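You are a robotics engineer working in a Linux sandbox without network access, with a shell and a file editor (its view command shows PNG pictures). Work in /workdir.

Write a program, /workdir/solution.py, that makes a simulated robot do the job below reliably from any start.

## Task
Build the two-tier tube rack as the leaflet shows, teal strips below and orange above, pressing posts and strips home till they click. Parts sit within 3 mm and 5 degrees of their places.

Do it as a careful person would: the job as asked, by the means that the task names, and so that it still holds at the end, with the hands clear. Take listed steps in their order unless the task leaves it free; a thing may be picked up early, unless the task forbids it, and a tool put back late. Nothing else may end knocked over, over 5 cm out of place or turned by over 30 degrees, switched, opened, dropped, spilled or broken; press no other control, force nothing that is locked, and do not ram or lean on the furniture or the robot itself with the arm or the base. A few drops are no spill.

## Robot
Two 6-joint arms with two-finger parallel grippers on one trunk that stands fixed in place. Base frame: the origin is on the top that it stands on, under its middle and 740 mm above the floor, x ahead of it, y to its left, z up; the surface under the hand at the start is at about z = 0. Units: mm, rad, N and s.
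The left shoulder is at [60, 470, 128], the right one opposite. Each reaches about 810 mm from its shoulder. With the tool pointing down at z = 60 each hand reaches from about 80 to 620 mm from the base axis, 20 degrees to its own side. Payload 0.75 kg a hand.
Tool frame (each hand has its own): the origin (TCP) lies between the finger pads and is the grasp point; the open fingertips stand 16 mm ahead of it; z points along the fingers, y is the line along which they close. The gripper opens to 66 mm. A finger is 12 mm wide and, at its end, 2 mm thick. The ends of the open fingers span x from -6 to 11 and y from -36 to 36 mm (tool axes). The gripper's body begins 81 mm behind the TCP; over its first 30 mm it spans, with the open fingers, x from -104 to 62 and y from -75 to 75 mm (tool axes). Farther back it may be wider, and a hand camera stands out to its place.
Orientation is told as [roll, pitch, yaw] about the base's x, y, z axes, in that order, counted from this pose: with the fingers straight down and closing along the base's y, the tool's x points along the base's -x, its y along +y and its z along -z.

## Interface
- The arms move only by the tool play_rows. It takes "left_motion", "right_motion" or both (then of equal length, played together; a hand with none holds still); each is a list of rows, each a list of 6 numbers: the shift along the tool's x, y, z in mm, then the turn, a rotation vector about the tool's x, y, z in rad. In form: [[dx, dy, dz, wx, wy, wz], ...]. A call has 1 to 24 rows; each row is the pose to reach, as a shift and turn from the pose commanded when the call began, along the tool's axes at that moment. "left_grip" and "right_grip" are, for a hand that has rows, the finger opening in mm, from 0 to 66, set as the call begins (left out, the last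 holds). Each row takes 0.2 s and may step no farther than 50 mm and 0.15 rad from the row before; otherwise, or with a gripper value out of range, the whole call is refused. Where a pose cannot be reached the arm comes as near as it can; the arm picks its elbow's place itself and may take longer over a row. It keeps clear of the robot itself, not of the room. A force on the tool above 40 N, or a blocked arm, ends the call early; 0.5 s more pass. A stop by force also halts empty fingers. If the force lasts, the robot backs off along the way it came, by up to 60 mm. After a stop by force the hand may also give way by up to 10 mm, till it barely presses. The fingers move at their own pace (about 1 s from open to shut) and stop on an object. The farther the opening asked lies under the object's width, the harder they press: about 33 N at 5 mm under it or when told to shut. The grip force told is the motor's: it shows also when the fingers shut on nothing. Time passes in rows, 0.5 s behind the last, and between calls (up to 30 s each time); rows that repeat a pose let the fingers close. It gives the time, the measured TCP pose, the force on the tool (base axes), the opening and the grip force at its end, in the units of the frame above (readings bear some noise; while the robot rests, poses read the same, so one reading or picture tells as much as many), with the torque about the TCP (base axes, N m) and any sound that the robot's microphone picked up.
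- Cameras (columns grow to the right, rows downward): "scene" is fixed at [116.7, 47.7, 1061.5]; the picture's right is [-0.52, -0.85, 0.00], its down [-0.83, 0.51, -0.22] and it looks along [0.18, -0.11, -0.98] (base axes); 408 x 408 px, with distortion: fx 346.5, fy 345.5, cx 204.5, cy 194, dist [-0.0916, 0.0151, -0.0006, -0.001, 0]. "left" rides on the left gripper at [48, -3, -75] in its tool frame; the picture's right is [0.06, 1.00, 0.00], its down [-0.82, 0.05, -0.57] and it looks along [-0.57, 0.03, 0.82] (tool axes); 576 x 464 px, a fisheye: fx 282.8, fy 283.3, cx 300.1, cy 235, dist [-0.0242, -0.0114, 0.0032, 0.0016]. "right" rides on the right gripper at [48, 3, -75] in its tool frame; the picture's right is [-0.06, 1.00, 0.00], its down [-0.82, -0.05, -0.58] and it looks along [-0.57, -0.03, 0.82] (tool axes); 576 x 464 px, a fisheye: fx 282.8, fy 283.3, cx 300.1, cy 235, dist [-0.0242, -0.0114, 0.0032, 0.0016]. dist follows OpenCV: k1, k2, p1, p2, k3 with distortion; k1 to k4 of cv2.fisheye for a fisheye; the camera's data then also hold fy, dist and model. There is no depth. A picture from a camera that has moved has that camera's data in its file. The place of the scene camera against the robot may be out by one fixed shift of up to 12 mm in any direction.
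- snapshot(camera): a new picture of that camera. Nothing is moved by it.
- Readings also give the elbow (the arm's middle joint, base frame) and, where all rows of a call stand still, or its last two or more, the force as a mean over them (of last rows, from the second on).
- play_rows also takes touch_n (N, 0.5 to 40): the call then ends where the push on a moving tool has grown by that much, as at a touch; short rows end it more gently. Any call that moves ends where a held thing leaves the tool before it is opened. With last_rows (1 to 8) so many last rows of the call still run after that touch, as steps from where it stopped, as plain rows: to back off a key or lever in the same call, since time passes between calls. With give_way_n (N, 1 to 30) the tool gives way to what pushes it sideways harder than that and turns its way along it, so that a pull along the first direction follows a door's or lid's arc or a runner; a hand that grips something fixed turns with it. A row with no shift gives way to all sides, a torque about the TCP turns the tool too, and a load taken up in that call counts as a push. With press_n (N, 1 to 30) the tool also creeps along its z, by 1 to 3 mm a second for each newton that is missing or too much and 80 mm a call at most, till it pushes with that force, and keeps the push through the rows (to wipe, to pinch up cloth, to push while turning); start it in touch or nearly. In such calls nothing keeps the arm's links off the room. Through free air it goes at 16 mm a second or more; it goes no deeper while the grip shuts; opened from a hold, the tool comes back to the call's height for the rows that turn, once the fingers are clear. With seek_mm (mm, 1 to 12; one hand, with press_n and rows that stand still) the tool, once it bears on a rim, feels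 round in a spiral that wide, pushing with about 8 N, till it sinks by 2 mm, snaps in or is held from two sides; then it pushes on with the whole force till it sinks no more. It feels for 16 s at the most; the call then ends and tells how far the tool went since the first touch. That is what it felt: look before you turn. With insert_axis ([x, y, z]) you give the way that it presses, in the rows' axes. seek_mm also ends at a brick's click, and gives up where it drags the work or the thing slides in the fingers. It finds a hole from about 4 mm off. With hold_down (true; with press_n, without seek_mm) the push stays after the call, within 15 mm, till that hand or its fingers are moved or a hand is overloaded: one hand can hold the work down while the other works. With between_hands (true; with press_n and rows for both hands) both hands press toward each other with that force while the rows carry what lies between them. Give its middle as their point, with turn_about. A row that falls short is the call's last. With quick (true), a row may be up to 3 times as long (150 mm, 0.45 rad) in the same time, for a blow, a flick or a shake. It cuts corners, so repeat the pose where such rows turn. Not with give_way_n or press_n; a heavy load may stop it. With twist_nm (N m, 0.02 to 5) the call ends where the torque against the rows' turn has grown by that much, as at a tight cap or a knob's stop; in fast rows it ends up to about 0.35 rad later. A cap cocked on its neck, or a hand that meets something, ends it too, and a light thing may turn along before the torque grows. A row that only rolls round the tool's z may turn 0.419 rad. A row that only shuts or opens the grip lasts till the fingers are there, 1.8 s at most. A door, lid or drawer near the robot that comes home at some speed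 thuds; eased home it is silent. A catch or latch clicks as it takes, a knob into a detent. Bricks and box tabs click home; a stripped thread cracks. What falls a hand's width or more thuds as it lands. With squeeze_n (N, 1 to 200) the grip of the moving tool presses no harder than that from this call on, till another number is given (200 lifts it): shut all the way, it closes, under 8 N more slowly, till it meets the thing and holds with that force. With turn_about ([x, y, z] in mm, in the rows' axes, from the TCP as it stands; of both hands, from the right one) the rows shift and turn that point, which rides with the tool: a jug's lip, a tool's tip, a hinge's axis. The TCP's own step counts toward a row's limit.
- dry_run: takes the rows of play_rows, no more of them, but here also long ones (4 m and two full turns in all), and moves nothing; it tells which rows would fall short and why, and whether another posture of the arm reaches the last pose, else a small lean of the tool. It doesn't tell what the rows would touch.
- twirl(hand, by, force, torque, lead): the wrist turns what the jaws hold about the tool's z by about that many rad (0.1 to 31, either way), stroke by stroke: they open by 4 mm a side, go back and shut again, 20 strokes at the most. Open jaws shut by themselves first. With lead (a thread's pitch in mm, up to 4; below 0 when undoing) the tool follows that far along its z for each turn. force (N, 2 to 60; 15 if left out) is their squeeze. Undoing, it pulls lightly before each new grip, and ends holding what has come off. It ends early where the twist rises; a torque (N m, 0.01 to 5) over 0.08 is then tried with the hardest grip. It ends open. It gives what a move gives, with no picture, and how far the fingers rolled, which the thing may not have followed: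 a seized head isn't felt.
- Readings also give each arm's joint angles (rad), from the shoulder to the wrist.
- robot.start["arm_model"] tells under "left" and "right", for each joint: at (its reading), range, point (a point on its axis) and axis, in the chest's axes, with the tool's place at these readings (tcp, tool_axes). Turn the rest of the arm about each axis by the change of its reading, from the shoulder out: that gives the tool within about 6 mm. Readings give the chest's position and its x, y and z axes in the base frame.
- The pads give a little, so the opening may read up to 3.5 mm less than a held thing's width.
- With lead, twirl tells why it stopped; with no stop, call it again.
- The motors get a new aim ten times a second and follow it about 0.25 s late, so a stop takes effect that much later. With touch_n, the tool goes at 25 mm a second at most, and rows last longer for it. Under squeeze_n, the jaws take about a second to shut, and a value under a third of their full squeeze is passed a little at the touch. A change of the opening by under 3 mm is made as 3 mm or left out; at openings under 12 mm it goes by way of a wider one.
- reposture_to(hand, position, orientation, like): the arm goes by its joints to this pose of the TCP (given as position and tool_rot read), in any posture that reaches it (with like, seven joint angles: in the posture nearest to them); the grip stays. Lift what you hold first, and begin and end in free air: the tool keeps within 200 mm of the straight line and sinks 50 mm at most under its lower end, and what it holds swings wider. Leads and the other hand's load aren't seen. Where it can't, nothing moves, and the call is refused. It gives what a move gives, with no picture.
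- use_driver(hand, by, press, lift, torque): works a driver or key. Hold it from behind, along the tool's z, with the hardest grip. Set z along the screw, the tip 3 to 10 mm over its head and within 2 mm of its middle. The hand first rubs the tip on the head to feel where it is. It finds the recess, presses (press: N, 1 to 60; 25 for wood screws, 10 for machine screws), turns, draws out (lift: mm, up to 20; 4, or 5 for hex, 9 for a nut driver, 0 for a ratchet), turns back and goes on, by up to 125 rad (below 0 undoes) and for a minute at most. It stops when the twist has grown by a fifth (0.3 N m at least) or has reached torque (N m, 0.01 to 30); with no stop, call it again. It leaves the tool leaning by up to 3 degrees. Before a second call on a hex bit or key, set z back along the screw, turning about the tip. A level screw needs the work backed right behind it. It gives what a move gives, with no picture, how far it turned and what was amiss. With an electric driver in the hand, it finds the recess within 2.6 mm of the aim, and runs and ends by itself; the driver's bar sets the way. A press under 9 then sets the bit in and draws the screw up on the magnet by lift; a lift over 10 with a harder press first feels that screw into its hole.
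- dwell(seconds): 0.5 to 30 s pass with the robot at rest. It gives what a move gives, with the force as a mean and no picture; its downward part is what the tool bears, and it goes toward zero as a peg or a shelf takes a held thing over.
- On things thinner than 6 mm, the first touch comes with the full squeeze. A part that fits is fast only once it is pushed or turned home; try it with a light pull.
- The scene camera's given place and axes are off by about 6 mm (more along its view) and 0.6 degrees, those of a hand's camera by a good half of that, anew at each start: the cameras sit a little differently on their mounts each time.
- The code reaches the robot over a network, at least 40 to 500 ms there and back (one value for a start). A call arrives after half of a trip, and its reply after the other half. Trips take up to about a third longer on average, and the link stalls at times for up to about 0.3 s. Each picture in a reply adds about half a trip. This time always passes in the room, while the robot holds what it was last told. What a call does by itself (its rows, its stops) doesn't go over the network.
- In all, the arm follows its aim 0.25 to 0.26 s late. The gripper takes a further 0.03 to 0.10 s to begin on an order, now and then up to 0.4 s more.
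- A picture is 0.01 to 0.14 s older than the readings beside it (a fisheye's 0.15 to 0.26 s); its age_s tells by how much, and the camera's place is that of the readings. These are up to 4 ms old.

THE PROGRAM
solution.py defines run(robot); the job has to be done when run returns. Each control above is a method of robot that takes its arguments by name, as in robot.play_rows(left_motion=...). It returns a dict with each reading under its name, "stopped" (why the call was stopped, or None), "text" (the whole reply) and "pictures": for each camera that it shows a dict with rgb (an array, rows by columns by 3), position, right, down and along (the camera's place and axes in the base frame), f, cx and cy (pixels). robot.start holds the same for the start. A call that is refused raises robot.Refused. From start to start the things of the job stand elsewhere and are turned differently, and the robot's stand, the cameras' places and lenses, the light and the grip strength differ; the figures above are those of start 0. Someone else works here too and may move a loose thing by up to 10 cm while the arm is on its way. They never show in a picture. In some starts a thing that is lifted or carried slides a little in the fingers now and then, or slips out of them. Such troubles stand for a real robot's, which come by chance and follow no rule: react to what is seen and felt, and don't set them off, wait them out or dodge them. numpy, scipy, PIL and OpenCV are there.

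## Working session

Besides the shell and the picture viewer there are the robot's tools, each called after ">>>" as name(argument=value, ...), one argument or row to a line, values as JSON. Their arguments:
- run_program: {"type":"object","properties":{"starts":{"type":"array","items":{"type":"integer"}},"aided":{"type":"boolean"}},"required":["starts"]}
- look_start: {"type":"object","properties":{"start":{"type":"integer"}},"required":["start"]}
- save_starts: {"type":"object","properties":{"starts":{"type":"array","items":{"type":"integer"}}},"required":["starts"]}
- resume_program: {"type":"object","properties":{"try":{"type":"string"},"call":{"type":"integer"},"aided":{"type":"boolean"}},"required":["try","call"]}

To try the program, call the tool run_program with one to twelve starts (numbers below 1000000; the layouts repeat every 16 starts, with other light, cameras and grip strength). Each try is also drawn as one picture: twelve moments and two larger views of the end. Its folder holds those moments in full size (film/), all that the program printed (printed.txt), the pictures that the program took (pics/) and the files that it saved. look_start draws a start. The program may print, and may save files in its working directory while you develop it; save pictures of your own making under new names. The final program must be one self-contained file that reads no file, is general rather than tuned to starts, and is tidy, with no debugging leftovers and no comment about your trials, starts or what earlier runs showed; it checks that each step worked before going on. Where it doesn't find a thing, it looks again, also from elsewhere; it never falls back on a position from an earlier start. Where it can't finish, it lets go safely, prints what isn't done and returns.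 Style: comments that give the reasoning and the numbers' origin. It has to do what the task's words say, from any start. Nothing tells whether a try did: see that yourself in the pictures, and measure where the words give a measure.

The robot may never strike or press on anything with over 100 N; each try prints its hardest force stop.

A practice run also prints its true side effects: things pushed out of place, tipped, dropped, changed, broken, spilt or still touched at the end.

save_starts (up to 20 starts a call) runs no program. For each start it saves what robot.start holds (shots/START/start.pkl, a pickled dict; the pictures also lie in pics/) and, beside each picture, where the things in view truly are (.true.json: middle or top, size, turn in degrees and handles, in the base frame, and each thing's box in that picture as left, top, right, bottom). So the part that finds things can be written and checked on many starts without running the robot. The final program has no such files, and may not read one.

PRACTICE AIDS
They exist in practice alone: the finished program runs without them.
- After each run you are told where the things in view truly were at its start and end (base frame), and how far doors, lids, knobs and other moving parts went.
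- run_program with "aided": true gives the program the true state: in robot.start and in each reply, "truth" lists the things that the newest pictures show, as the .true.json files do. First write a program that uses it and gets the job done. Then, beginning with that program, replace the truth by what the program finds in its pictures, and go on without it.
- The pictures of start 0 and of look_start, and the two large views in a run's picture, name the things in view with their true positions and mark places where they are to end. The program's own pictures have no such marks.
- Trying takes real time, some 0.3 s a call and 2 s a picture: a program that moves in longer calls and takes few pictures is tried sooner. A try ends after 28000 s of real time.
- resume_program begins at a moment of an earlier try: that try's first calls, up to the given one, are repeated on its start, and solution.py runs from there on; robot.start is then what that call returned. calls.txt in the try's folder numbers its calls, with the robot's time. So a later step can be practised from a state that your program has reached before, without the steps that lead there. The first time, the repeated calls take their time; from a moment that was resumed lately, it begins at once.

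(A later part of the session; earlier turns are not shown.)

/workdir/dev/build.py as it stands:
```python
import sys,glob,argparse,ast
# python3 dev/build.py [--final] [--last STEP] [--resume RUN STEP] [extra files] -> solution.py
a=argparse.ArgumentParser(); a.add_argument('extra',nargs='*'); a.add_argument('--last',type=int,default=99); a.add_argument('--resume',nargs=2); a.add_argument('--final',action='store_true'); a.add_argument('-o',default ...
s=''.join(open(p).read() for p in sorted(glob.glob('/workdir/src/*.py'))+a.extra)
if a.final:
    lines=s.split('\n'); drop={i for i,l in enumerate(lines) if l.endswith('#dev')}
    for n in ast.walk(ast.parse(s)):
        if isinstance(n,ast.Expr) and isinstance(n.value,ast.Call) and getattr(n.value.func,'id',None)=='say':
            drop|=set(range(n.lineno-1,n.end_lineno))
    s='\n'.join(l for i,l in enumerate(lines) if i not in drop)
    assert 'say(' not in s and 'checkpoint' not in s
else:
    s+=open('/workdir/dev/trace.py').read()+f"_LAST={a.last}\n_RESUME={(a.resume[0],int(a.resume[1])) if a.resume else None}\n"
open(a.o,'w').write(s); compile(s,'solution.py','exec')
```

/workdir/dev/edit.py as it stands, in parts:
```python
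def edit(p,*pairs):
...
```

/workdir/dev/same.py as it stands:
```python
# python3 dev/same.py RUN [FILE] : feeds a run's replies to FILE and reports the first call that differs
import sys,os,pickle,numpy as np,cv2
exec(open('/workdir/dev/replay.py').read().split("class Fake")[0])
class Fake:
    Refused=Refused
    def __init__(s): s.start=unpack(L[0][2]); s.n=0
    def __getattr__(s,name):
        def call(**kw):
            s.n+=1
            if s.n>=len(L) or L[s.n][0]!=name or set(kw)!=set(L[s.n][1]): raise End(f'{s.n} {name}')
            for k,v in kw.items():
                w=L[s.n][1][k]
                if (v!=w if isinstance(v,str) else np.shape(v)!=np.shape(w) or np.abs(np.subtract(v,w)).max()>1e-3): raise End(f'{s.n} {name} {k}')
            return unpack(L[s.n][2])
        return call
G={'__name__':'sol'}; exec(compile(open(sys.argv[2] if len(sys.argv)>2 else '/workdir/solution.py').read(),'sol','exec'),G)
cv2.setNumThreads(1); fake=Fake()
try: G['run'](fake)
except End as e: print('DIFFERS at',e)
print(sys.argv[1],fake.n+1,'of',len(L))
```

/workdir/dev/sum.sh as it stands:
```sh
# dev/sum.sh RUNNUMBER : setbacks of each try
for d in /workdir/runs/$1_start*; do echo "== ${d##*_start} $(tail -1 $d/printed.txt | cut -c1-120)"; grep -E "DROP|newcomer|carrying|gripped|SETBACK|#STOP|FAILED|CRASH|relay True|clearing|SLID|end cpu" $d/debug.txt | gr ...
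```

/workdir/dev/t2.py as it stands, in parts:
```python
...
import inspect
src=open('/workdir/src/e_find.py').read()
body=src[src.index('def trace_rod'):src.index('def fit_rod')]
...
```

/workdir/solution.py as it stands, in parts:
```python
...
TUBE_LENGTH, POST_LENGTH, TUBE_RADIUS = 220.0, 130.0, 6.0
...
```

```bash
cd /workdir && bash dev/sum.sh 029 2>&1 | tail -40
```

```text
   (+1)
985 end cpu 75 MB 264
== 115 The rack is built.
495 SETBACK a rail is no longer where it was
881 end cpu 73 MB 266
== 116 The rack is built.
317 SETBACK a teal strip is no longer where it was
947 end cpu 74 MB 264
== 117 The rack is built.
576 SETBACK the fingers did not close on the part
764 end cpu 71 MB 265
== 118 The rack is built.
253   relay True 8.0 right [ 130. -200.    0.]
375     SLID
791 SETBACK the fingers did not get down beside the part
838 end cpu 72 MB 267
== 119 The rack is built.
755     SLID
825 end cpu 69 MB 261
== 120 The rack is built.
854 end cpu 71 MB 266
== 121 The rack is built.
357     SLID
831 end cpu 70 MB 262
== 122 The rack is built.
277   clearing rail [482.8  -6.    0.2] 24.3 [5, 14, 8]
945 end cpu 78 MB 264
== 123 The rack is built.
801 end cpu 70 MB 264
== 124 The rack is built.
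822 end cpu 67 MB 261
== 125 The rack is built.
96     SLID
   (+1)
355   clearing rail [407.3 223.1   0.2] 36.6 [33, 13, 23]
727   #STOP None ["right hand out of reach, approached as far as the arm can: row 7 (row 7: the arm 
   (+1)
791     SLID
809 SETBACK a tube does not go in
955 end cpu 75 MB 262
```

```bash
cd /workdir && python3 - <<'E'
import ast,re
src=open('solution.py').read()
t=ast.parse(src)
names=set()
for n in t.body:
    if isinstance(n,(ast.FunctionDef,ast.ClassDef)):
        names.add(n.name)
        if isinstance(n,ast.ClassDef):
            for m in n.body:
                if isinstance(m,ast.FunctionDef): names.add(m.name)
    elif isinstance(n,ast.Assign):
        for tg in n.targets:
            for x in ast.walk(tg):
                if isinstance(x,ast.Name): names.add(x.id)
    elif isinstance(n,(ast.Import,ast.ImportFrom)):
        for a in n.names: names.add((a.asname or a.name).split('.')[0])
for nm in sorted(names):
    if len(re.findall(r'\b'+re.escape(nm)+r'\b',src))<2: print('unused',nm)
# unused locals
for f in ast.walk(t):
    if isinstance(f,ast.FunctionDef):
        st={x.id for x in ast.walk(f) if isinstance(x,ast.Name) and isinstance(x.ctx,ast.Store)}
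        ld={x.id for x in ast.walk(f) if isinstance(x,ast.Name) and isinstance(x.ctx,ast.Load)}
        u=[s for s in st-ld if not s.startswith('_')]
        if u: print(f.name,'unused locals',u)
        args=[a.arg for a in f.args.args if a.arg not in ld and a.arg!='self']
        if args: print(f.name,'unused args',args)
E
grep -n "print(" solution.py; grep -n -i "trial\|earlier run\|practice\|tuned\|debug" solution.py; sed -n 1,40p solution.py
```

```text
find_newcomer unused locals ['score']
lay_tube unused locals ['ends']
2690:                print(f"Held up while withdrawing: {setback}.")
2702:        print("The rack is built.")
2704:        print(f"Not done: {reason}. Not built in: {job.missing()}.")
"""Builds the two-tier tube rack in the leaflet's order: five tubes, two teal strips, four posts, two upper rails,
five tubes, two orange strips.

The joints are soft and their readings are off by degrees, while the fits leave about a millimetre. So nothing is
done by the readings alone. The hand cameras survey the table; models of the parts are fitted to the edges in close
pictures, of a part just before it is gripped, and of the held part and the rack together just before they meet; and
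each picture of the rack also calibrates the arm. What error is left is found by touch.

A post or strip counts as built in when it has clicked, a tube or rail when a picture shows it in its seat. A part
that has been moved, has slid or has fallen is looked for and taken again. Units: mm, rad, N.
"""

from itertools import product

import cv2
import numpy as np
from scipy.optimize import linear_sum_assignment
from scipy.spatial.transform import Rotation


# ---------------------------------------------------------------- poses

def pose(position=(0, 0, 0), rotation=None):
    T = np.eye(4)
    T[:3, 3] = position
    if rotation is not None:
        T[:3, :3] = rotation
    return T


def rot_x(a):
    return np.array([[1, 0, 0], [0, np.cos(a), -np.sin(a)], [0, np.sin(a), np.cos(a)]])


def rot_y(a):
    return np.array([[np.cos(a), 0, np.sin(a)], [0, 1, 0], [-np.sin(a), 0, np.cos(a)]])


def rot_z(a):
    return np.array([[np.cos(a), -np.sin(a), 0], [np.sin(a), np.cos(a), 0], [0, 0, 1]])
```

```bash
cd /workdir && timeout 550 python3 dev/same.py 029_start114 2>&1 | tail -5
```

```text
The rack is built.
029_start114 986 of 986
```

```bash
cd /workdir && grep -n "def find_newcomer" -A32 solution.py; grep -n "def lay_tube" -A60 solution.py
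```

```text
1264:def find_newcomer(changes, length):
1265-    """The place of a bar that has turned up, or None. The first change, seen from above, gives the plane in which it
1266-    lies; the others, seen from the sides, its height at each end."""
1267-    view, eye, found = PlanView(changes[0], 10), changes[0].camera[:3, 3], []
1268-    for angle in np.arange(0, np.pi, np.pi / 120):
1269-        image, to_base = view.turned(angle)
1270-        core = box_mean(image[..., 0], 0.9 * length, 10)
1271-        found += best_peaks(core - 0.5 * np.mean(both_sides(core, 24), 0), to_base, angle, 0.45)
1272-    if not found:
1273-        return None
1274-    score, xy, angle = max(found, key=lambda f: f[0])
1275-    # It may look longer, for being high, or shorter, for lying aslant: so its middle is that of all that has changed.
1276-    along = np.arange(-0.7, 0.7, 0.01) * length
1277-    ground = apply(pose((*xy, 10), rot_z(angle)), grid_of(along, np.arange(-12, 12.1, CELL), [0]).reshape(13, -1, 3))
1278-    weights = np.minimum(changes[0].laid_out(ground)[..., 0], 0.7)
1279-    middle = np.average(ground.reshape(-1, 3), 0, weights.ravel())
1280-    line = middle + np.outer(np.linspace(-0.45, 0.45, 49) * length, rot_z(angle)[:, 0])
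1281-
1282-    heights = np.arange(0, 180, CELL)
1283-    plane = line + (eye - line) * ((heights - 10) / (eye[2] - 10))[:, None, None]
1284-    votes = cv2.GaussianBlur(sum(change.laid_out(plane)[..., 0] for change in changes[1:]), (0, 0), 1.5)
1285-    ends = grid_of(*[np.arange(2, len(heights), 0.5)] * 2)
1286-    at = np.dstack(np.broadcast_arrays(np.arange(49), np.linspace(*ends.T, 49, axis=1)))
1287-    fits = changes[0].shots[0].colours(at, votes).mean(1) - 0.002 * ends.sum(1)     # where nothing shows, it lies low
1288-    a, b = line[[0, -1]] + (eye - line[[0, -1]]) * (CELL * ends[fits.argmax(), :, None] - 10) / (eye[2] - 10)
1289-    return pose((a + b) / 2, rot_z(np.arctan2(*(b - a)[1::-1])) @ rot_y(-np.arcsin(unit(b - a)[2])))
1290-
1291-
1292-BLOCK_PITCH = 46.0      # between the holes of the wooden block that holds the posts
1293-
1294-
1295-def find_post_tops(shots):
1296-    """Standing posts: a dark hole at a post's height that several pictures agree on, the more so in a row of four."""
2532:    def lay_tube(self, arm, target, attempt):
2533-        """A tube has under 1 mm to spare at each end. So one end is dipped into its pocket and slid to the back wall.
2534-
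2535-        A second attempt dips and slides farther, in case the tube is not where it is thought to be in the fingers.
2536-        """
2537-        self.hover(arm, target, 28)
2538-
2539-        def dipped(k, angle, out, up):
2540-            end = target[:3, 3] + k * TUBE_LENGTH / 2 * X
2541-            return self.tool_for(arm, pose(end + k * out * X + up * Z, rot_y(k * angle)) @ pose(-end) @ target)
2542-
2543-        # First the end that the camera sees, if the arm allows.
2544-        seen = -np.sign((target @ inverse(arm.load.place))[0, 0])
2545-        first = max((seen, -seen), key=lambda k: min(arm.slack(arm.joints(dipped(k, 0.08, 0, 18))), 0.03))
2546-        ends, pads = np.outer([1, -1], TUBE_LENGTH / 2 * X), -(arm.load.place[:3, 3] @ arm.load.place[:3, 0]) * X
2547-        angle, back, out, up = ((0.08, -6, 3, 2.5), (0.11, -10, 7, 0))[attempt]
2548-        for k in (first, -first):
2549-            arm.line(dipped(k, angle, back, 18), hold=1)
2550-            arm.settle(dipped(k, angle, back, 18), arm.load.line(), [2, 1.8, 4], 3)
2551-            for place in (dipped(k, angle, back, up), dipped(k, angle, out, up), dipped(k, 0, out - 0.5, 2)):
2552-                arm.line(place, pace=5, free=False)
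2553-            arm.sink(apply(self.calibration.rack @ target, pads), 12)
2554-            height = self.off_seat(arm, target, pads)[2]
2555-            # With an end on top of a wall, its middle would stay 6.5 mm too high; with nothing under it, it sinks on.
2556-            if -6 < height < 4 + 1.5 * attempt:
2557-                return True
2558-            self.lift(arm, 20 - min(height, 2))
2559-        return False
2560-
2561-    def inspect_rail(self, arm, seat):
2562-        """A rail has no click to vouch for it. An end that has missed its post lies 13 mm or more too high."""
2563-        for _ in range(2):
2564-            self.calibration.loosen_rack((2, 2, 0.015))
2565-            rack = self.calibration.rack
2566-            rail, turned = [Thing("rail", rack @ seat @ pose(rotation=rot_z(turn)), spread(2, 2, 5, 0.02, 0.05, 0.02))
2567-                            for turn in FACINGS["rail"]]
2568-            shot = self.look(arm, rail.line(5))
2569-            self.sight_rack(shot, [rail])
2570-            align(shot, shot.camera, shot.cov, [turned] + self.scenery(), shot.mask, 3)
2571-            off = apply(inverse(rack), rail.line()) - Thing("rail", seat).line()
2572-            if turned.merit > 1.15 * rail.merit:
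2573-                rail = turned
2574-            elif off[:, 2].max() < 7.5 and rail.support > 0.4:
2575-                return
2576-        self.loose.append(rail)
2577-        raise Setback("a rail is not in its seat")
2578-
2579-    def inspect_tubes(self, arm, wanted, newest=None):
2580-        """Looks at the ends of the tubes of one tier, till each end of those `wanted` has been seen in its pocket.
2581-
2582-        A tube that shows out of its pocket twice, or once with no picture to the contrary, is taken to be loose again.
2583-        """
2584-        tier = [part for part in self.built if part.kind == "tube" and part.place[2, 3] == wanted[0].place[2, 3]]
2585-        votes = {(part, k): 0 for part in tier for k in (1, -1)}
2586-        for _ in range(4):
2587-            open_ends = [(part, k) for (part, k), vote in votes.items() if vote == -1 or vote == 0 and part in wanted]
2588-            if not open_ends:
2589-                break
2590-            ends = np.array([part.place[:3, 3] + k * x * X for part, k in open_ends for x in (95, 115)])
2591-            shot = self.look_at_rack(arm, ends)
2592-            for part, k in votes:
```

```bash
cd /workdir && python3 - <<'E'
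exec(open('/workdir/dev/edit.py').read())
edit('e_find.py',("    score, xy, angle = max(found, key=lambda f: f[0])\n    # It may look longer","    _, xy, angle = max(found, key=lambda f: f[0])\n    # It may look longer"))
edit('h_job.py',("        ends, pads = np.outer([1, -1], TUBE_LENGTH / 2 * X), -(arm.load.place[:3, 3] @ arm.load.place[:3, 0]) * X\n","        pads = -(arm.load.place[:3, 3] @ arm.load.place[:3, 0]) * X\n"))
E
grep -n "ends" src/h_job.py | sed -n 1,40p; python3 dev/build.py --final && md5sum solution.py && timeout 500 python3 dev/same.py 029_start125 2>&1 | tail -3; md5sum solution.py
```

```text
31:        ends = [holds(self.arms, kind, rack @ seat, relief, seated=True) for seat in seats]
33:        plans = [[Plan(thing, start, end, seat) for end, seat in zip(ends, seats)]
45:            plan = min([plan] + self.relays(plan.thing, starts[i], ends[j]), key=lambda plan: plan.cost)
54:            ends = holds(self.arms, kind, self.calibration.rack @ seats[0], self.relief(), seated=True)
58:                limit = min(Plan(thing, later, ends).cost, 40)
59:                if limit > Plan(thing, now, ends).cost + 6:
60:                    plans = [plan for plan in self.relays(thing, now, ends) if plan.cost < limit]
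76:    def relays(self, thing, starts, ends):
82:            plans[-1].cost += Plan(Thing(thing.kind, place), between, ends).cost + 3
115:            place, cov, share, ends = max(fits, key=lambda fit: fit[3])
117:            thing.ends = ends + thing.ends * (not afresh)
243:        ends = holds(self.arms, thing.kind, seat, self.relief(thing), seated=True)
248:            return min(Plan(thing, holds([arm], thing.kind, place, relief), ends).cost, 12)
261:        plan = Plan(thing, holds([arm], kind, thing.place, relief), plan.ends, plan.seat)
271:        if kind in RODS and not thing.standing and thing.ends < 3:      # of five: the close look shows only one
272:            self.lose(thing, f"the ends of a {kind} do not show")
490:                say("    tube", k, *self.off_seat(arm, target, ends), arm.force)
493:            say("    tube down", round(height, 1), pads[0].round(), *self.off_seat(arm, target, ends), arm.force)
520:        """Looks at the ends of the tubes of one tier, till each end of those `wanted` has been seen in its pocket.
527:            open_ends = [(part, k) for (part, k), vote in votes.items() if vote == -1 or vote == 0 and part in wanted]
528:            if not open_ends:
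530:            ends = np.array([part.place[:3, 3] + k * x * X for part, k in open_ends for x in (95, 115)])
531:            shot = self.look_at_rack(arm, ends)
7b533906d2e6f14f876f58332ad85fe3  solution.py
The rack is built.
029_start125 956 of 956
7b533906d2e6f14f876f58332ad85fe3  solution.py
```

```bash
cd /workdir && python3 - <<'E'
exec(open('/workdir/dev/edit.py').read())
edit('h_job.py',("        pads = -(arm.load.place[:3, 3] @ arm.load.place[:3, 0]) * X\n","        pads = -(arm.load.place[:3, 3] @ arm.load.place[:3, 0]) * X\n        ends = np.outer([1, -1], TUBE_LENGTH / 2 * X)  #dev\n"))
E
python3 dev/build.py --final && md5sum solution.py && cp -r src src_v12 && cp solution.py final_v12.py
```

```text
7b533906d2e6f14f876f58332ad85fe3  solution.py
```

>>> run_program(
  starts=[126,127,128,129,130,131,132,133,134,135,136,137],
)

```text
start 126: the program ran to its end; ended at 1498 s after 1028 calls; force stops 0; side effects: none; picture: runs/030_start126/film.png
truly, at the start (base frame, mm): white rack base middle [396.0, -1.0, 20.0], turned -87.0 degrees; long bright tube middle [579.0, 317.0, 13.0], turned -143.0 degrees; long bright tube middle [279.0, 270.0, 22.0], turned -90.0 degrees; long bright tube middle [161.0, 107.0, 6.0], turned 40.0 degrees; long bright tube middle [341.0, 270.0, 22.0], turned -90.0 degrees; long bright tube middle [372.0, 270.0, 22.0], turned -90.0 degrees; long bright tube middle [185.0, -179.0, 6.0], turned -89.0 degrees; long bright tube middle [270.0, -526.0, 6.0], turned 21.0 degrees; long bright tube middle [310.0, -273.0, 22.0], turned -91.0 degrees; long bright tube middle [569.0, -327.0, 6.0], turned 6.0 degrees; long bright tube middle [372.0, -274.0, 22.0], turned -91.0 degrees; black side rail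 middle [435.0, 305.0, 17.0], turned 1.0 degrees; black side rail middle [429.0, -259.0, 17.0], turned -2.0 degrees; short bright post middle [271.0, -429.0, 71.0], turned 91.0 degrees; short bright post middle [317.0, -428.0, 71.0], turned 91.0 degrees; short bright post middle [363.0, -427.0, 71.0], turned 91.0 degrees
truly, at the end (base frame, mm): white rack base middle [396.0, -1.0, 20.0], turned -87.0 degrees; long bright tube middle [369.0, -2.0, 24.0], turned -87.0 degrees; long bright tube middle [341.0, -4.0, 137.0], turned -87.0 degrees; long bright tube middle [340.0, -3.0, 24.0], turned 93.0 degrees; long bright tube middle [368.0, -3.0, 136.0], turned 93.0 degrees; long bright tube middle [397.0, 0.0, 136.0], turned -87.0 degrees; long bright tube middle [397.0, 0.0, 24.0], turned -87.0 degrees; long bright tube middle [425.0, 2.0, 136.0], turned -87.0 degrees; long bright tube middle [424.0, 0.0, 24.0], turned -87.0 degrees; long bright tube middle [452.0, 3.0, 24.0], turned 93.0 degrees; long bright tube middle [453.0, 3.0, 136.0], turned -87.0 degrees; black side rail middle [392.0, 104.0, 135.0], turned -87.0 degrees; black side rail middle [402.0, -106.0, 135.0], turned 93.0 degrees; short bright post middle [478.0, 108.0, 71.0], turned -161.0 degrees; short bright post middle [489.0, -101.0, 71.0], turned 126.0 degrees; short bright post middle [315.0, -110.0, 71.0], turned 156.0 degrees
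The rack is built.

start 127: the program ran to its end; ended at 1216 s after 980 calls; force stops 0; side effects: none; picture: runs/030_start127/film.png
truly, at the start (base frame, mm): white rack base middle [363.0, -91.0, 20.0], turned -94.0 degrees; long bright tube middle [265.0, 191.0, 22.0], turned -94.0 degrees; long bright tube middle [296.0, 189.0, 22.0], turned -94.0 degrees; long bright tube middle [563.0, 90.0, 6.0], turned 94.0 degrees; long bright tube middle [192.0, 126.0, 6.0], turned -98.0 degrees; long bright tube middle [389.0, 183.0, 22.0], turned -94.0 degrees; long bright tube middle [228.0, -622.0, 6.0], turned -167.0 degrees; long bright tube middle [163.0, -221.0, 6.0], turned -57.0 degrees; long bright tube middle [336.0, -349.0, 22.0], turned -104.0 degrees; long bright tube middle [535.0, -169.0, 6.0], turned 88.0 degrees; long bright tube middle [619.0, -482.0, 18.0], turned -139.0 degrees; black side rail middle [487.0, 251.0, 17.0], turned 178.0 degrees; black side rail middle [467.0, -345.0, 17.0], turned -3.0 degrees; short bright post middle [208.0, -549.0, 71.0], turned 95.0 degrees; short bright post middle [254.0, -545.0, 71.0], turned 95.0 degrees; short bright post middle [300.0, -541.0, 71.0], turned 95.0 degrees
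truly, at the end (base frame, mm): white rack base middle [363.0, -91.0, 20.0], turned -94.0 degrees; long bright tube middle [307.0, -87.0, 137.0], turned -94.0 degrees; long bright tube middle [335.0, -88.0, 136.0], turned -94.0 degrees; long bright tube middle [391.0, -91.0, 137.0], turned 86.0 degrees; long bright tube middle [363.0, -91.0, 24.0], turned 86.0 degrees; long bright tube middle [363.0, -90.0, 136.0], turned -94.0 degrees; long bright tube middle [419.0, -95.0, 136.0], turned 86.0 degrees; long bright tube middle [307.0, -86.0, 24.0], turned -94.0 degrees; long bright tube middle [336.0, -88.0, 24.0], turned 86.0 degrees; long bright tube middle [419.0, -94.0, 24.0], turned 86.0 degrees; long bright tube middle [391.0, -93.0, 24.0], turned -94.0 degrees; black side rail middle [371.0, 14.0, 135.0], turned -94.0 degrees; black side rail middle [355.0, -195.0, 135.0], turned 86.0 degrees; short bright post middle [269.0, -189.0, 71.0], turned 177.0 degrees; short bright post middle [442.0, -202.0, 71.0], turned 179.0 degrees; short bright post middle [284.0, 20.0, 71.0], turned 32.0 degrees
The rack is built.

start 128: the program ran to its end; ended at 1194 s after 876 calls; force stops 0; side effects: none; picture: runs/030_start128/film.png
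truly, at the start (base frame, mm): white rack base middle [405.0, -16.0, 20.0], turned 175.0 degrees; long bright tube middle [161.0, 139.0, 6.0], turned -90.0 degrees; long bright tube middle [580.0, 317.0, 20.0], turned 147.0 degrees; long bright tube middle [313.0, 252.0, 22.0], turned -89.0 degrees; long bright tube middle [344.0, 252.0, 22.0], turned -89.0 degrees; long bright tube middle [375.0, 253.0, 22.0], turned -89.0 degrees; long bright tube middle [254.0, -261.0, 22.0], turned -92.0 degrees; long bright tube middle [285.0, -262.0, 22.0], turned -92.0 degrees; long bright tube middle [316.0, -263.0, 22.0], turned -92.0 degrees; long bright tube middle [585.0, -353.0, 6.0], turned -84.0 degrees; long bright tube middle [151.0, -215.0, 6.0], turned -97.0 degrees; black side rail middle [431.0, 222.0, 17.0], turned 3.0 degrees; black side rail middle [430.0, -260.0, 17.0], turned 0.0 degrees; short bright post middle [256.0, -415.0, 71.0], turned 91.0 degrees; short bright post middle [302.0, -415.0, 71.0], turned 91.0 degrees; short bright post middle [347.0, -414.0, 71.0], turned 91.0 degrees
truly, at the end (base frame, mm): white rack base middle [405.0, -16.0, 20.0], turned 175.0 degrees; long bright tube middle [410.0, 40.0, 24.0], turned -5.0 degrees; long bright tube middle [408.0, 11.0, 24.0], turned 175.0 degrees; long bright tube middle [404.0, -44.0, 136.0], turned -5.0 degrees; long bright tube middle [411.0, 39.0, 136.0], turned 175.0 degrees; long bright tube middle [407.0, 11.0, 136.0], turned -5.0 degrees; long bright tube middle [403.0, -44.0, 24.0], turned -5.0 degrees; long bright tube middle [406.0, -16.0, 136.0], turned -5.0 degrees; long bright tube middle [401.0, -72.0, 136.0], turned 175.0 degrees; long bright tube middle [404.0, -16.0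, 24.0], turned -5.0 degrees; long bright tube middle [401.0, -72.0, 24.0], turned 175.0 degrees; black side rail middle [300.0, -8.0, 135.0], turned -5.0 degrees; black side rail middle [510.0, -25.0, 135.0], turned 175.0 degrees; short bright post middle [308.0, 79.0, 71.0], turned 131.0 degrees; short bright post middle [502.0, -112.0, 71.0], turned 42.0 degrees; short bright post middle [293.0, -94.0, 71.0], turned 41.0 degrees
The rack is built.

start 129: the program ran to its end; ended at 1252 s after 906 calls; force stops 0; side effects: none; picture: runs/030_start129/film.png
truly, at the start (base frame, mm): white rack base middle [401.0, 17.0, 20.0], turned -92.0 degrees; long bright tube middle [247.0, 319.0, 22.0], turned -90.0 degrees; long bright tube middle [278.0, 319.0, 22.0], turned -90.0 degrees; long bright tube middle [149.0, 206.0, 6.0], turned 113.0 degrees; long bright tube middle [340.0, 319.0, 22.0], turned -90.0 degrees; long bright tube middle [371.0, 319.0, 22.0], turned -90.0 degrees; long bright tube middle [157.0, -16.0, 6.0], turned -40.0 degrees; long bright tube middle [185.0, -384.0, 6.0], turned -84.0 degrees; long bright tube middle [259.0, -240.0, 6.0], turned 94.0 degrees; long bright tube middle [380.0, -278.0, 22.0], turned -85.0 degrees; long bright tube middle [411.0, -275.0, 22.0], turned -85.0 degrees; black side rail middle [430.0, 286.0, 17.0], turned 3.0 degrees; black side rail middle [610.0, -270.0, 17.0], turned -89.0 degrees; short bright post middle [299.0, -493.0, 71.0], turned 115.0 degrees; short bright post middle [340.0, -474.0, 71.0], turned 115.0 degrees; short bright post middle [382.0, -454.0, 71.0], turned 115.0 degrees
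truly, at the end (base frame, mm): white rack base middle [400.0, 17.0, 20.0], turned -90.0 degrees; long bright tube middle [401.0, 16.0, 24.0], turned 90.0 degrees; long bright tube middle [372.0, 17.0, 136.0], turned -91.0 degrees; long bright tube middle [429.0, 16.0, 24.0], turned -90.0 degrees; long bright tube middle [400.0, 18.0, 136.0], turned 89.0 degrees; long bright tube middle [345.0, 16.0, 24.0], turned 90.0 degrees; long bright tube middle [372.0, 18.0, 24.0], turned 90.0 degrees; long bright tube middle [456.0, 17.0, 136.0], turned 90.0 degrees; long bright tube middle [428.0, 15.0, 136.0], turned -91.0 degrees; long bright tube middle [457.0, 17.0, 24.0], turned -91.0 degrees; long bright tube middle [344.0, 18.0, 136.0], turned -90.0 degrees; black side rail middle [401.0, 122.0, 135.0], turned -90.0 degrees; black side rail middle [399.0, -89.0, 135.0], turned 90.0 degrees; short bright post middle [313.0, -88.0, 71.0], turned -4.0 degrees; short bright post middle [487.0, -89.0, 71.0], turned -52.0 degrees; short bright post middle [314.0, 122.0, 71.0], turned -24.0 degrees
The rack is built.

start 130: the program ran to its end; ended at 1243 s after 799 calls; force stops 0; side effects: none; picture: runs/030_start130/film.png
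truly, at the start (base frame, mm): white rack base middle [420.0, 5.0, 20.0], turned -93.0 degrees; long bright tube middle [229.0, 233.0, 22.0], turned -88.0 degrees; long bright tube middle [166.0, 128.0, 6.0], turned 93.0 degrees; long bright tube middle [318.0, 327.0, 21.0], turned -85.0 degrees; long bright tube middle [257.0, 306.0, 22.0], turned 92.0 degrees; long bright tube middle [513.0, 319.0, 6.0], turned 92.0 degrees; long bright tube middle [61.0, -233.0, 10.0], turned 164.0 degrees; long bright tube middle [193.0, -249.0, 22.0], turned -85.0 degrees; long bright tube middle [217.0, -7.0, 6.0], turned -90.0 degrees; long bright tube middle [255.0, -243.0, 22.0], turned -85.0 degrees; long bright tube middle [531.0, -268.0, 19.0], turned -93.0 degrees; black side rail middle [421.0, 264.0, 17.0], turned 6.0 degrees; black side rail middle [413.0, -251.0, 17.0], turned 10.0 degrees; short bright post middle [327.0, -415.0, 71.0], turned 52.0 degrees; short bright post middle [364.0, -443.0, 71.0], turned 52.0 degrees; short bright post middle [400.0, -472.0, 71.0], turned 52.0 degrees
truly, at the end (base frame, mm): white rack base middle [420.0, 5.0, 20.0], turned -93.0 degrees; long bright tube middle [476.0, 1.0, 136.0], turned 87.0 degrees; long bright tube middle [364.0, 9.0, 137.0], turned -93.0 degrees; long bright tube middle [391.0, 6.0, 24.0], turned -93.0 degrees; long bright tube middle [392.0, 8.0, 136.0], turned 87.0 degrees; long bright tube middle [476.0, 2.0, 24.0], turned 87.0 degrees; long bright tube middle [364.0, 9.0, 24.0], turned -93.0 degrees; long bright tube middle [448.0, 5.0, 136.0], turned 87.0 degrees; long bright tube middle [419.0, 6.0, 24.0], turned 87.0 degrees; long bright tube middle [420.0, 6.0, 136.0], turned 87.0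 degrees; long bright tube middle [448.0, 5.0, 24.0], turned -93.0 degrees; black side rail middle [425.0, 111.0, 135.0], turned -93.0 degrees; black side rail middle [414.0, -100.0, 135.0], turned 87.0 degrees; short bright post middle [512.0, 106.0, 71.0], turned -161.0 degrees; short bright post middle [338.0, 115.0, 71.0], turned -136.0 degrees; short bright post middle [501.0, -104.0, 71.0], turned -143.0 degrees
The rack is built.

start 131: the program ran to its end; ended at 1167 s after 847 calls; force stops 0; side effects: none; picture: runs/030_start131/film.png
truly, at the start (base frame, mm): white rack base middle [386.0, 9.0, 20.0], turned -87.0 degrees; long bright tube middle [252.0, 294.0, 22.0], turned -85.0 degrees; long bright tube middle [543.0, 161.0, 11.0], turned 101.0 degrees; long bright tube middle [314.0, 299.0, 22.0], turned -85.0 degrees; long bright tube middle [181.0, 180.0, 6.0], turned -77.0 degrees; long bright tube middle [375.0, 305.0, 22.0], turned -85.0 degrees; long bright tube middle [263.0, -244.0, 22.0], turned -102.0 degrees; long bright tube middle [293.0, -251.0, 22.0], turned -102.0 degrees; long bright tube middle [324.0, -257.0, 22.0], turned -102.0 degrees; long bright tube middle [486.0, -378.0, 6.0], turned -93.0 degrees; long bright tube middle [287.0, -499.0, 6.0], turned 169.0 degrees; black side rail middle [444.0, 280.0, 17.0], turned 0.0 degrees; black side rail middle [167.0, -238.0, 17.0], turned -17.0 degrees; short bright post middle [289.0, -408.0, 71.0], turned 90.0 degrees; short bright post middle [335.0, -407.0, 71.0], turned 90.0 degrees; short bright post middle [381.0, -407.0, 71.0], turned 90.0 degrees
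truly, at the end (base frame, mm): white rack base middle [385.0, 11.0, 20.0], turned -86.0 degrees; long bright tube middle [442.0, 14.0, 136.0], turned -86.0 degrees; long bright tube middle [414.0, 12.0, 24.0], turned 94.0 degrees; long bright tube middle [414.0, 13.0, 136.0], turned -86.0 degrees; long bright tube middle [330.0, 6.0, 24.0], turned -86.0 degrees; long bright tube middle [441.0, 14.0, 24.0], turned -86.0 degrees; long bright tube middle [357.0, 10.0, 24.0], turned -86.0 degrees; long bright tube middle [386.0, 11.0, 136.0], turned -86.0 degrees; long bright tube middle [358.0, 10.0, 136.0], turned 94.0 degrees; long bright tube middle [386.0, 12.0, 24.0], turned 94.0 degrees; long bright tube middle [330.0, 8.0, 136.0], turned -86.0 degrees; black side rail middle [379.0, 116.0, 135.0], turned -86.0 degrees; black side rail middle [393.0, -94.0, 135.0], turned 94.0 degrees; short bright post middle [465.0, 121.0, 71.0], turned -164.0 degrees; short bright post middle [292.0, 110.0, 71.0], turned 137.0 degrees; short bright post middle [306.0, -100.0, 71.0], turned 156.0 degrees
The rack is built.

start 132: the program ran to its end; ended at 1230 s after 777 calls; force stops 0; side effects: none; picture: runs/030_start132/film.png
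truly, at the start (base frame, mm): white rack base middle [373.0, -13.0, 20.0], turned -87.0 degrees; long bright tube middle [126.0, 247.0, 6.0], turned 42.0 degrees; long bright tube middle [256.0, 292.0, 22.0], turned -110.0 degrees; long bright tube middle [285.0, 281.0, 22.0], turned -110.0 degrees; long bright tube middle [315.0, 271.0, 22.0], turned -110.0 degrees; long bright tube middle [526.0, 343.0, 14.0], turned 67.0 degrees; long bright tube middle [81.0, -200.0, 9.0], turned -43.0 degrees; long bright tube middle [166.0, -14.0, 6.0], turned 135.0 degrees; long bright tube middle [325.0, -519.0, 6.0], turned 7.0 degrees; long bright tube middle [262.0, -276.0, 22.0], turned -103.0 degrees; long bright tube middle [478.0, -288.0, 14.0], turned -180.0 degrees; black side rail middle [426.0, 308.0, 17.0], turned 2.0 degrees; black side rail middle [550.0, -463.0, 17.0], turned -146.0 degrees; short bright post middle [307.0, -426.0, 71.0], turned 85.0 degrees; short bright post middle [352.0, -430.0, 71.0], turned 85.0 degrees; short bright post middle [398.0, -434.0, 71.0], turned 85.0 degrees
truly, at the end (base frame, mm): white rack base middle [374.0, -12.0, 20.0], turned -87.0 degrees; long bright tube middle [318.0, -16.0, 24.0], turned 93.0 degrees; long bright tube middle [430.0, -10.0, 136.0], turned -87.0 degrees; long bright tube middle [347.0, -14.0, 136.0], turned 93.0 degrees; long bright tube middle [318.0, -14.0, 136.0], turned -87.0 degrees; long bright tube middle [374.0, -13.0, 24.0], turned 93.0 degrees; long bright tube middle [402.0, -10.0, 24.0], turned 93.0 degrees; long bright tube middle [429.0, -9.0, 24.0], turned 93.0 degrees; long bright tube middle [402.0, -10.0, 136.0], turned -87.0 degrees; long bright tube middle [374.0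, -12.0, 136.0], turned 93.0 degrees; long bright tube middle [345.0, -13.0, 24.0], turned -87.0 degrees; black side rail middle [368.0, 93.0, 135.0], turned -87.0 degrees; black side rail middle [380.0, -117.0, 135.0], turned 93.0 degrees; short bright post middle [466.0, -112.0, 71.0], turned 10.0 degrees; short bright post middle [292.0, -122.0, 71.0], turned 143.0 degrees; short bright post middle [281.0, 88.0, 71.0], turned 1.0 degrees
The rack is built.

start 133: the program ran to its end; ended at 1374 s after 829 calls; force stops 0; side effects: none; picture: runs/030_start133/film.png
truly, at the start (base frame, mm): white rack base middle [366.0, 17.0, 20.0], turned -89.0 degrees; long bright tube middle [211.0, 281.0, 6.0], turned 93.0 degrees; long bright tube middle [288.0, 276.0, 22.0], turned -94.0 degrees; long bright tube middle [319.0, 274.0, 22.0], turned -94.0 degrees; long bright tube middle [173.0, 287.0, 6.0], turned -94.0 degrees; long bright tube middle [523.0, 333.0, 18.0], turned 93.0 degrees; long bright tube middle [491.0, -295.0, 6.0], turned 85.0 degrees; long bright tube middle [284.0, -245.0, 22.0], turned -87.0 degrees; long bright tube middle [152.0, -101.0, 6.0], turned -116.0 degrees; long bright tube middle [221.0, -360.0, 6.0], turned -94.0 degrees; long bright tube middle [377.0, -240.0, 22.0], turned -87.0 degrees; black side rail middle [439.0, 262.0, 17.0], turned -3.0 degrees; black side rail middle [436.0, -263.0, 17.0], turned -2.0 degrees; short bright post middle [287.0, -413.0, 71.0], turned 79.0 degrees; short bright post middle [332.0, -422.0, 71.0], turned 79.0 degrees; short bright post middle [377.0, -431.0, 71.0], turned 79.0 degrees
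truly, at the end (base frame, mm): white rack base middle [366.0, 17.0, 20.0], turned -89.0 degrees; long bright tube middle [395.0, 18.0, 136.0], turned 91.0 degrees; long bright tube middle [311.0, 15.0, 136.0], turned -89.0 degrees; long bright tube middle [422.0, 18.0, 136.0], turned -89.0 degrees; long bright tube middle [339.0, 15.0, 136.0], turned 91.0 degrees; long bright tube middle [394.0, 17.0, 24.0], turned 91.0 degrees; long bright tube middle [310.0, 16.0, 24.0], turned -89.0 degrees; long bright tube middle [338.0, 16.0, 24.0], turned -89.0 degrees; long bright tube middle [366.0, 18.0, 24.0], turned -89.0 degrees; long bright tube middle [422.0, 18.0, 24.0], turned 91.0 degrees; long bright tube middle [366.0, 18.0, 136.0], turned -89.0 degrees; black side rail middle [364.0, 122.0, 135.0], turned -89.0 degrees; black side rail middle [368.0, -88.0, 135.0], turned 91.0 degrees; short bright post middle [451.0, 124.0, 71.0], turned -173.0 degrees; short bright post middle [277.0, 120.0, 71.0], turned 65.0 degrees; short bright post middle [455.0, -86.0, 71.0], turned 34.0 degrees
The rack is built.

start 134: the program ran to its end; ended at 1410 s after 980 calls; force stops 0; side effects: none; picture: runs/030_start134/film.png
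truly, at the start (base frame, mm): white rack base middle [390.0, -97.0, 20.0], turned -95.0 degrees; long bright tube middle [248.0, 170.0, 22.0], turned -90.0 degrees; long bright tube middle [194.0, 189.0, 6.0], turned 103.0 degrees; long bright tube middle [310.0, 170.0, 22.0], turned -90.0 degrees; long bright tube middle [341.0, 170.0, 22.0], turned -90.0 degrees; long bright tube middle [516.0, 258.0, 6.0], turned 92.0 degrees; long bright tube middle [153.0, -97.0, 6.0], turned 123.0 degrees; long bright tube middle [470.0, -566.0, 11.0], turned -97.0 degrees; long bright tube middle [263.0, -358.0, 22.0], turned -86.0 degrees; long bright tube middle [111.0, -294.0, 6.0], turned 37.0 degrees; long bright tube middle [519.0, -476.0, 6.0], turned 87.0 degrees; black side rail middle [428.0, 210.0, 17.0], turned -2.0 degrees; black side rail middle [395.0, -386.0, 17.0], turned 8.0 degrees; short bright post middle [219.0, -540.0, 71.0], turned 91.0 degrees; short bright post middle [265.0, -539.0, 71.0], turned 91.0 degrees; short bright post middle [311.0, -538.0, 71.0], turned 91.0 degrees
truly, at the end (base frame, mm): white rack base middle [390.0, -97.0, 20.0], turned -95.0 degrees; long bright tube middle [390.0, -97.0, 136.0], turned -95.0 degrees; long bright tube middle [417.0, -99.0, 136.0], turned 85.0 degrees; long bright tube middle [446.0, -100.0, 136.0], turned -95.0 degrees; long bright tube middle [334.0, -91.0, 136.0], turned -95.0 degrees; long bright tube middle [362.0, -93.0, 136.0], turned 85.0 degrees; long bright tube middle [446.0, -101.0, 24.0], turned 85.0 degrees; long bright tube middle [418.0, -99.0, 24.0], turned -95.0 degrees; long bright tube middle [334.0, -91.0, 24.0], turned -95.0 degrees; long bright tube middle [362.0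, -93.0, 24.0], turned 85.0 degrees; long bright tube middle [390.0, -96.0, 24.0], turned 85.0 degrees; black side rail middle [399.0, 8.0, 135.0], turned -95.0 degrees; black side rail middle [381.0, -201.0, 135.0], turned 85.0 degrees; short bright post middle [468.0, -209.0, 71.0], turned 175.0 degrees; short bright post middle [312.0, 15.0, 71.0], turned 175.0 degrees; short bright post middle [294.0, -194.0, 71.0], turned 148.0 degrees
The rack is built.

start 135: the program ran to its end; ended at 1110 s after 809 calls; force stops 0; side effects: none; picture: runs/030_start135/film.png
truly, at the start (base frame, mm): white rack base middle [369.0, -54.0, 20.0], turned -86.0 degrees; long bright tube middle [170.0, 181.0, 10.0], turned -130.0 degrees; long bright tube middle [279.0, 220.0, 22.0], turned -85.0 degrees; long bright tube middle [310.0, 222.0, 22.0], turned -85.0 degrees; long bright tube middle [341.0, 225.0, 22.0], turned -85.0 degrees; long bright tube middle [372.0, 227.0, 22.0], turned -85.0 degrees; long bright tube middle [200.0, -192.0, 6.0], turned -77.0 degrees; long bright tube middle [186.0, -453.0, 6.0], turned 80.0 degrees; long bright tube middle [310.0, -320.0, 22.0], turned -90.0 degrees; long bright tube middle [588.0, -447.0, 14.0], turned -52.0 degrees; long bright tube middle [372.0, -320.0, 22.0], turned -90.0 degrees; black side rail middle [474.0, 206.0, 17.0], turned -24.0 degrees; black side rail middle [430.0, -310.0, 17.0], turned 0.0 degrees; short bright post middle [255.0, -481.0, 71.0], turned 89.0 degrees; short bright post middle [301.0, -482.0, 71.0], turned 89.0 degrees; short bright post middle [347.0, -483.0, 71.0], turned 89.0 degrees
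truly, at the end (base frame, mm): white rack base middle [368.0, -55.0, 20.0], turned -86.0 degrees; long bright tube middle [312.0, -59.0, 24.0], turned -86.0 degrees; long bright tube middle [368.0, -53.0, 136.0], turned -86.0 degrees; long bright tube middle [313.0, -59.0, 136.0], turned 94.0 degrees; long bright tube middle [341.0, -57.0, 136.0], turned -86.0 degrees; long bright tube middle [341.0, -57.0, 24.0], turned 94.0 degrees; long bright tube middle [368.0, -55.0, 24.0], turned 94.0 degrees; long bright tube middle [424.0, -51.0, 136.0], turned -86.0 degrees; long bright tube middle [424.0, -50.0, 24.0], turned 94.0 degrees; long bright tube middle [396.0, -53.0, 24.0], turned 94.0 degrees; long bright tube middle [397.0, -53.0, 136.0], turned -86.0 degrees; black side rail middle [361.0, 51.0, 135.0], turned -86.0 degrees; black side rail middle [376.0, -159.0, 135.0], turned 94.0 degrees; short bright post middle [274.0, 44.0, 71.0], turned 81.0 degrees; short bright post middle [462.0, -153.0, 71.0], turned -6.0 degrees; short bright post middle [289.0, -165.0, 71.0], turned -23.0 degrees
The rack is built.

start 136: the program ran to its end; ended at 1123 s after 819 calls; force stops 0; side effects: none; picture: runs/030_start136/film.png
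truly, at the start (base frame, mm): white rack base middle [355.0, -60.0, 20.0], turned -88.0 degrees; long bright tube middle [151.0, -23.0, 6.0], turned -128.0 degrees; long bright tube middle [521.0, 264.0, 6.0], turned 126.0 degrees; long bright tube middle [112.0, 175.0, 10.0], turned -127.0 degrees; long bright tube middle [275.0, 263.0, 22.0], turned -71.0 degrees; long bright tube middle [304.0, 273.0, 22.0], turned -71.0 degrees; long bright tube middle [248.0, -320.0, 22.0], turned -90.0 degrees; long bright tube middle [200.0, -418.0, 6.0], turned -95.0 degrees; long bright tube middle [524.0, -337.0, 18.0], turned 78.0 degrees; long bright tube middle [341.0, -320.0, 22.0], turned -90.0 degrees; long bright tube middle [372.0, -320.0, 22.0], turned -90.0 degrees; black side rail middle [392.0, 230.0, 17.0], turned 1.0 degrees; black side rail middle [436.0, -346.0, 17.0], turned -4.0 degrees; short bright post middle [374.0, -546.0, 71.0], turned 103.0 degrees; short bright post middle [508.0, -514.0, 71.0], turned 103.0 degrees; teal locking strip middle [515.0, -83.0, 7.0], turned 10.0 degrees
truly, at the end (base frame, mm): white rack base middle [356.0, -60.0, 20.0], turned -88.0 degrees; long bright tube middle [411.0, -59.0, 24.0], turned -88.0 degrees; long bright tube middle [328.0, -61.0, 137.0], turned 92.0 degrees; long bright tube middle [299.0, -63.0, 24.0], turned 92.0 degrees; long bright tube middle [300.0, -63.0, 136.0], turned -88.0 degrees; long bright tube middle [384.0, -60.0, 136.0], turned -88.0 degrees; long bright tube middle [384.0, -60.0, 24.0], turned -88.0 degrees; long bright tube middle [412.0, -58.0, 137.0], turned 92.0 degrees; long bright tube middle [327.0, -61.0, 24.0], turned 92.0 degrees; long bright tube middle [355.0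, -60.0, 136.0], turned -88.0 degrees; long bright tube middle [355.0, -61.0, 24.0], turned 93.0 degrees; black side rail middle [351.0, 44.0, 135.0], turned -88.0 degrees; black side rail middle [360.0, -165.0, 135.0], turned 92.0 degrees; short bright post middle [438.0, 48.0, 71.0], turned 170.0 degrees; short bright post middle [273.0, -169.0, 71.0], turned -165.0 degrees; short bright post middle [447.0, -162.0, 71.0], turned -135.0 degrees
The rack is built.

start 137: the program ran to its end; ended at 1154 s after 792 calls; force stops 0; side effects: none; picture: runs/030_start137/film.png
truly, at the start (base frame, mm): white rack base middle [351.0, -16.0, 20.0], turned 177.0 degrees; long bright tube middle [248.0, 270.0, 22.0], turned -90.0 degrees; long bright tube middle [501.0, 226.0, 6.0], turned -88.0 degrees; long bright tube middle [310.0, 270.0, 22.0], turned -90.0 degrees; long bright tube middle [423.0, 284.0, 6.0], turned 96.0 degrees; long bright tube middle [372.0, 270.0, 22.0], turned -90.0 degrees; long bright tube middle [161.0, -185.0, 6.0], turned 95.0 degrees; long bright tube middle [214.0, -303.0, 6.0], turned -92.0 degrees; long bright tube middle [310.0, -270.0, 22.0], turned -90.0 degrees; long bright tube middle [574.0, -347.0, 6.0], turned 122.0 degrees; long bright tube middle [372.0, -270.0, 22.0], turned -90.0 degrees; black side rail middle [172.0, 262.0, 17.0], turned -174.0 degrees; black side rail middle [434.0, -289.0, 17.0], turned 2.0 degrees; short bright post middle [293.0, -483.0, 71.0], turned 106.0 degrees; short bright post middle [337.0, -471.0, 71.0], turned 106.0 degrees; short bright post middle [381.0, -459.0, 71.0], turned 106.0 degrees
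truly, at the end (base frame, mm): white rack base middle [351.0, -16.0, 20.0], turned 177.0 degrees; long bright tube middle [352.0, -17.0, 136.0], turned 177.0 degrees; long bright tube middle [355.0, 39.0, 24.0], turned -3.0 degrees; long bright tube middle [354.0, 11.0, 136.0], turned 177.0 degrees; long bright tube middle [353.0, 11.0, 24.0], turned 177.0 degrees; long bright tube middle [355.0, 39.0, 136.0], turned -3.0 degrees; long bright tube middle [348.0, -72.0, 24.0], turned -3.0 degrees; long bright tube middle [349.0, -44.0, 136.0], turned -3.0 degrees; long bright tube middle [349.0, -72.0, 136.0], turned -3.0 degrees; long bright tube middle [351.0, -17.0, 24.0], turned -3.0 degrees; long bright tube middle [350.0, -44.0, 24.0], turned -3.0 degrees; black side rail middle [246.0, -10.0, 135.0], turned -3.0 degrees; black side rail middle [456.0, -23.0, 135.0], turned 177.0 degrees; short bright post middle [451.0, -109.0, 71.0], turned -90.0 degrees; short bright post middle [241.0, -97.0, 71.0], turned 71.0 degrees; short bright post middle [251.0, 77.0, 71.0], turned -17.0 degrees
The rack is built.
```

```bash
cd /workdir && ls runs/030_start126 runs/030_start126/film; head -c 900 runs/030_start126/calls.txt; echo; for s in $(seq 126 137); do d=runs/030_start$s; echo "$s snaps=$(grep -c -i 'snap\b' $d/calls.txt) thud=$(grep -c -i thud $d/calls.txt) left=$(grep -c -i 'left the\|slip' $d/calls.txt)"; done; cat runs/030_start*/calls.txt | grep -o -i "heard[^;]*" | cut -c1-40 | sort | uniq -c | sort -rn | head
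```

```text
runs/030_start126:
calls.txt
film
film.png
pics
printed.txt
solution.py

runs/030_start126/film:
00_0s.png
01_48s.png
02_127s.png
03_225s.png
04_328s.png
05_459s.png
06_615s.png
07_747s.png
08_875s.png
09_1093s.png
10_1287s.png
11_1498s.png
1 0.9 s reposture_to
2 1.8 s reposture_to
3 5.2 s play_rows
4 7.8 s play_rows
5 11.3 s play_rows
6 11.5 s snapshot
7 13.6 s play_rows
8 13.8 s snapshot
9 16.2 s play_rows
10 16.4 s snapshot
11 20.0 s play_rows
12 20.2 s snapshot
13 22.4 s play_rows
14 22.6 s snapshot
15 24.4 s play_rows
16 24.6 s snapshot
17 27.5 s play_rows
18 27.7 s snapshot
19 31.7 s play_rows
20 31.9 s snapshot
21 36.2 s play_rows
22 39.7 s play_rows
23 39.9 s snapshot
24 42.0 s play_rows
25 42.2 s snapshot
26 44.6 s play_rows
27 44.8 s snapshot
28 48.5 s play_rows
29 48.6 s snapshot
30 50.7 s play_rows
31 50.9 s snapshot
32 52.7 s play_rows
33 52.9 s snapshot
34 55.0 s play_rows
35 55.1 s snapshot
36 58.8 s play_rows
37 59.0 s snapshot
38 62.7 s play_rows
39 62.9 s snapshot
40 66.9 s play_rows
41 67.1 s snapshot
42 71.0 s play_rows
43 71.2 s snapshot
44 105.2 s play_rows
45 105.4 s snapshot
46 105.7 s snapshot
47 10
126 snaps=0 thud=0 left=0
127 snaps=0 thud=0 left=0
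128 snaps=0 thud=0 left=0
129 snaps=0 thud=0 left=0
130 snaps=0 thud=0 left=0
131 snaps=0 thud=0 left=0
132 snaps=0 thud=0 left=0
133 snaps=0 thud=0 left=0
134 snaps=0 thud=0 left=0
135 snaps=0 thud=0 left=0
136 snaps=0 thud=0 left=0
137 snaps=0 thud=0 left=0
```

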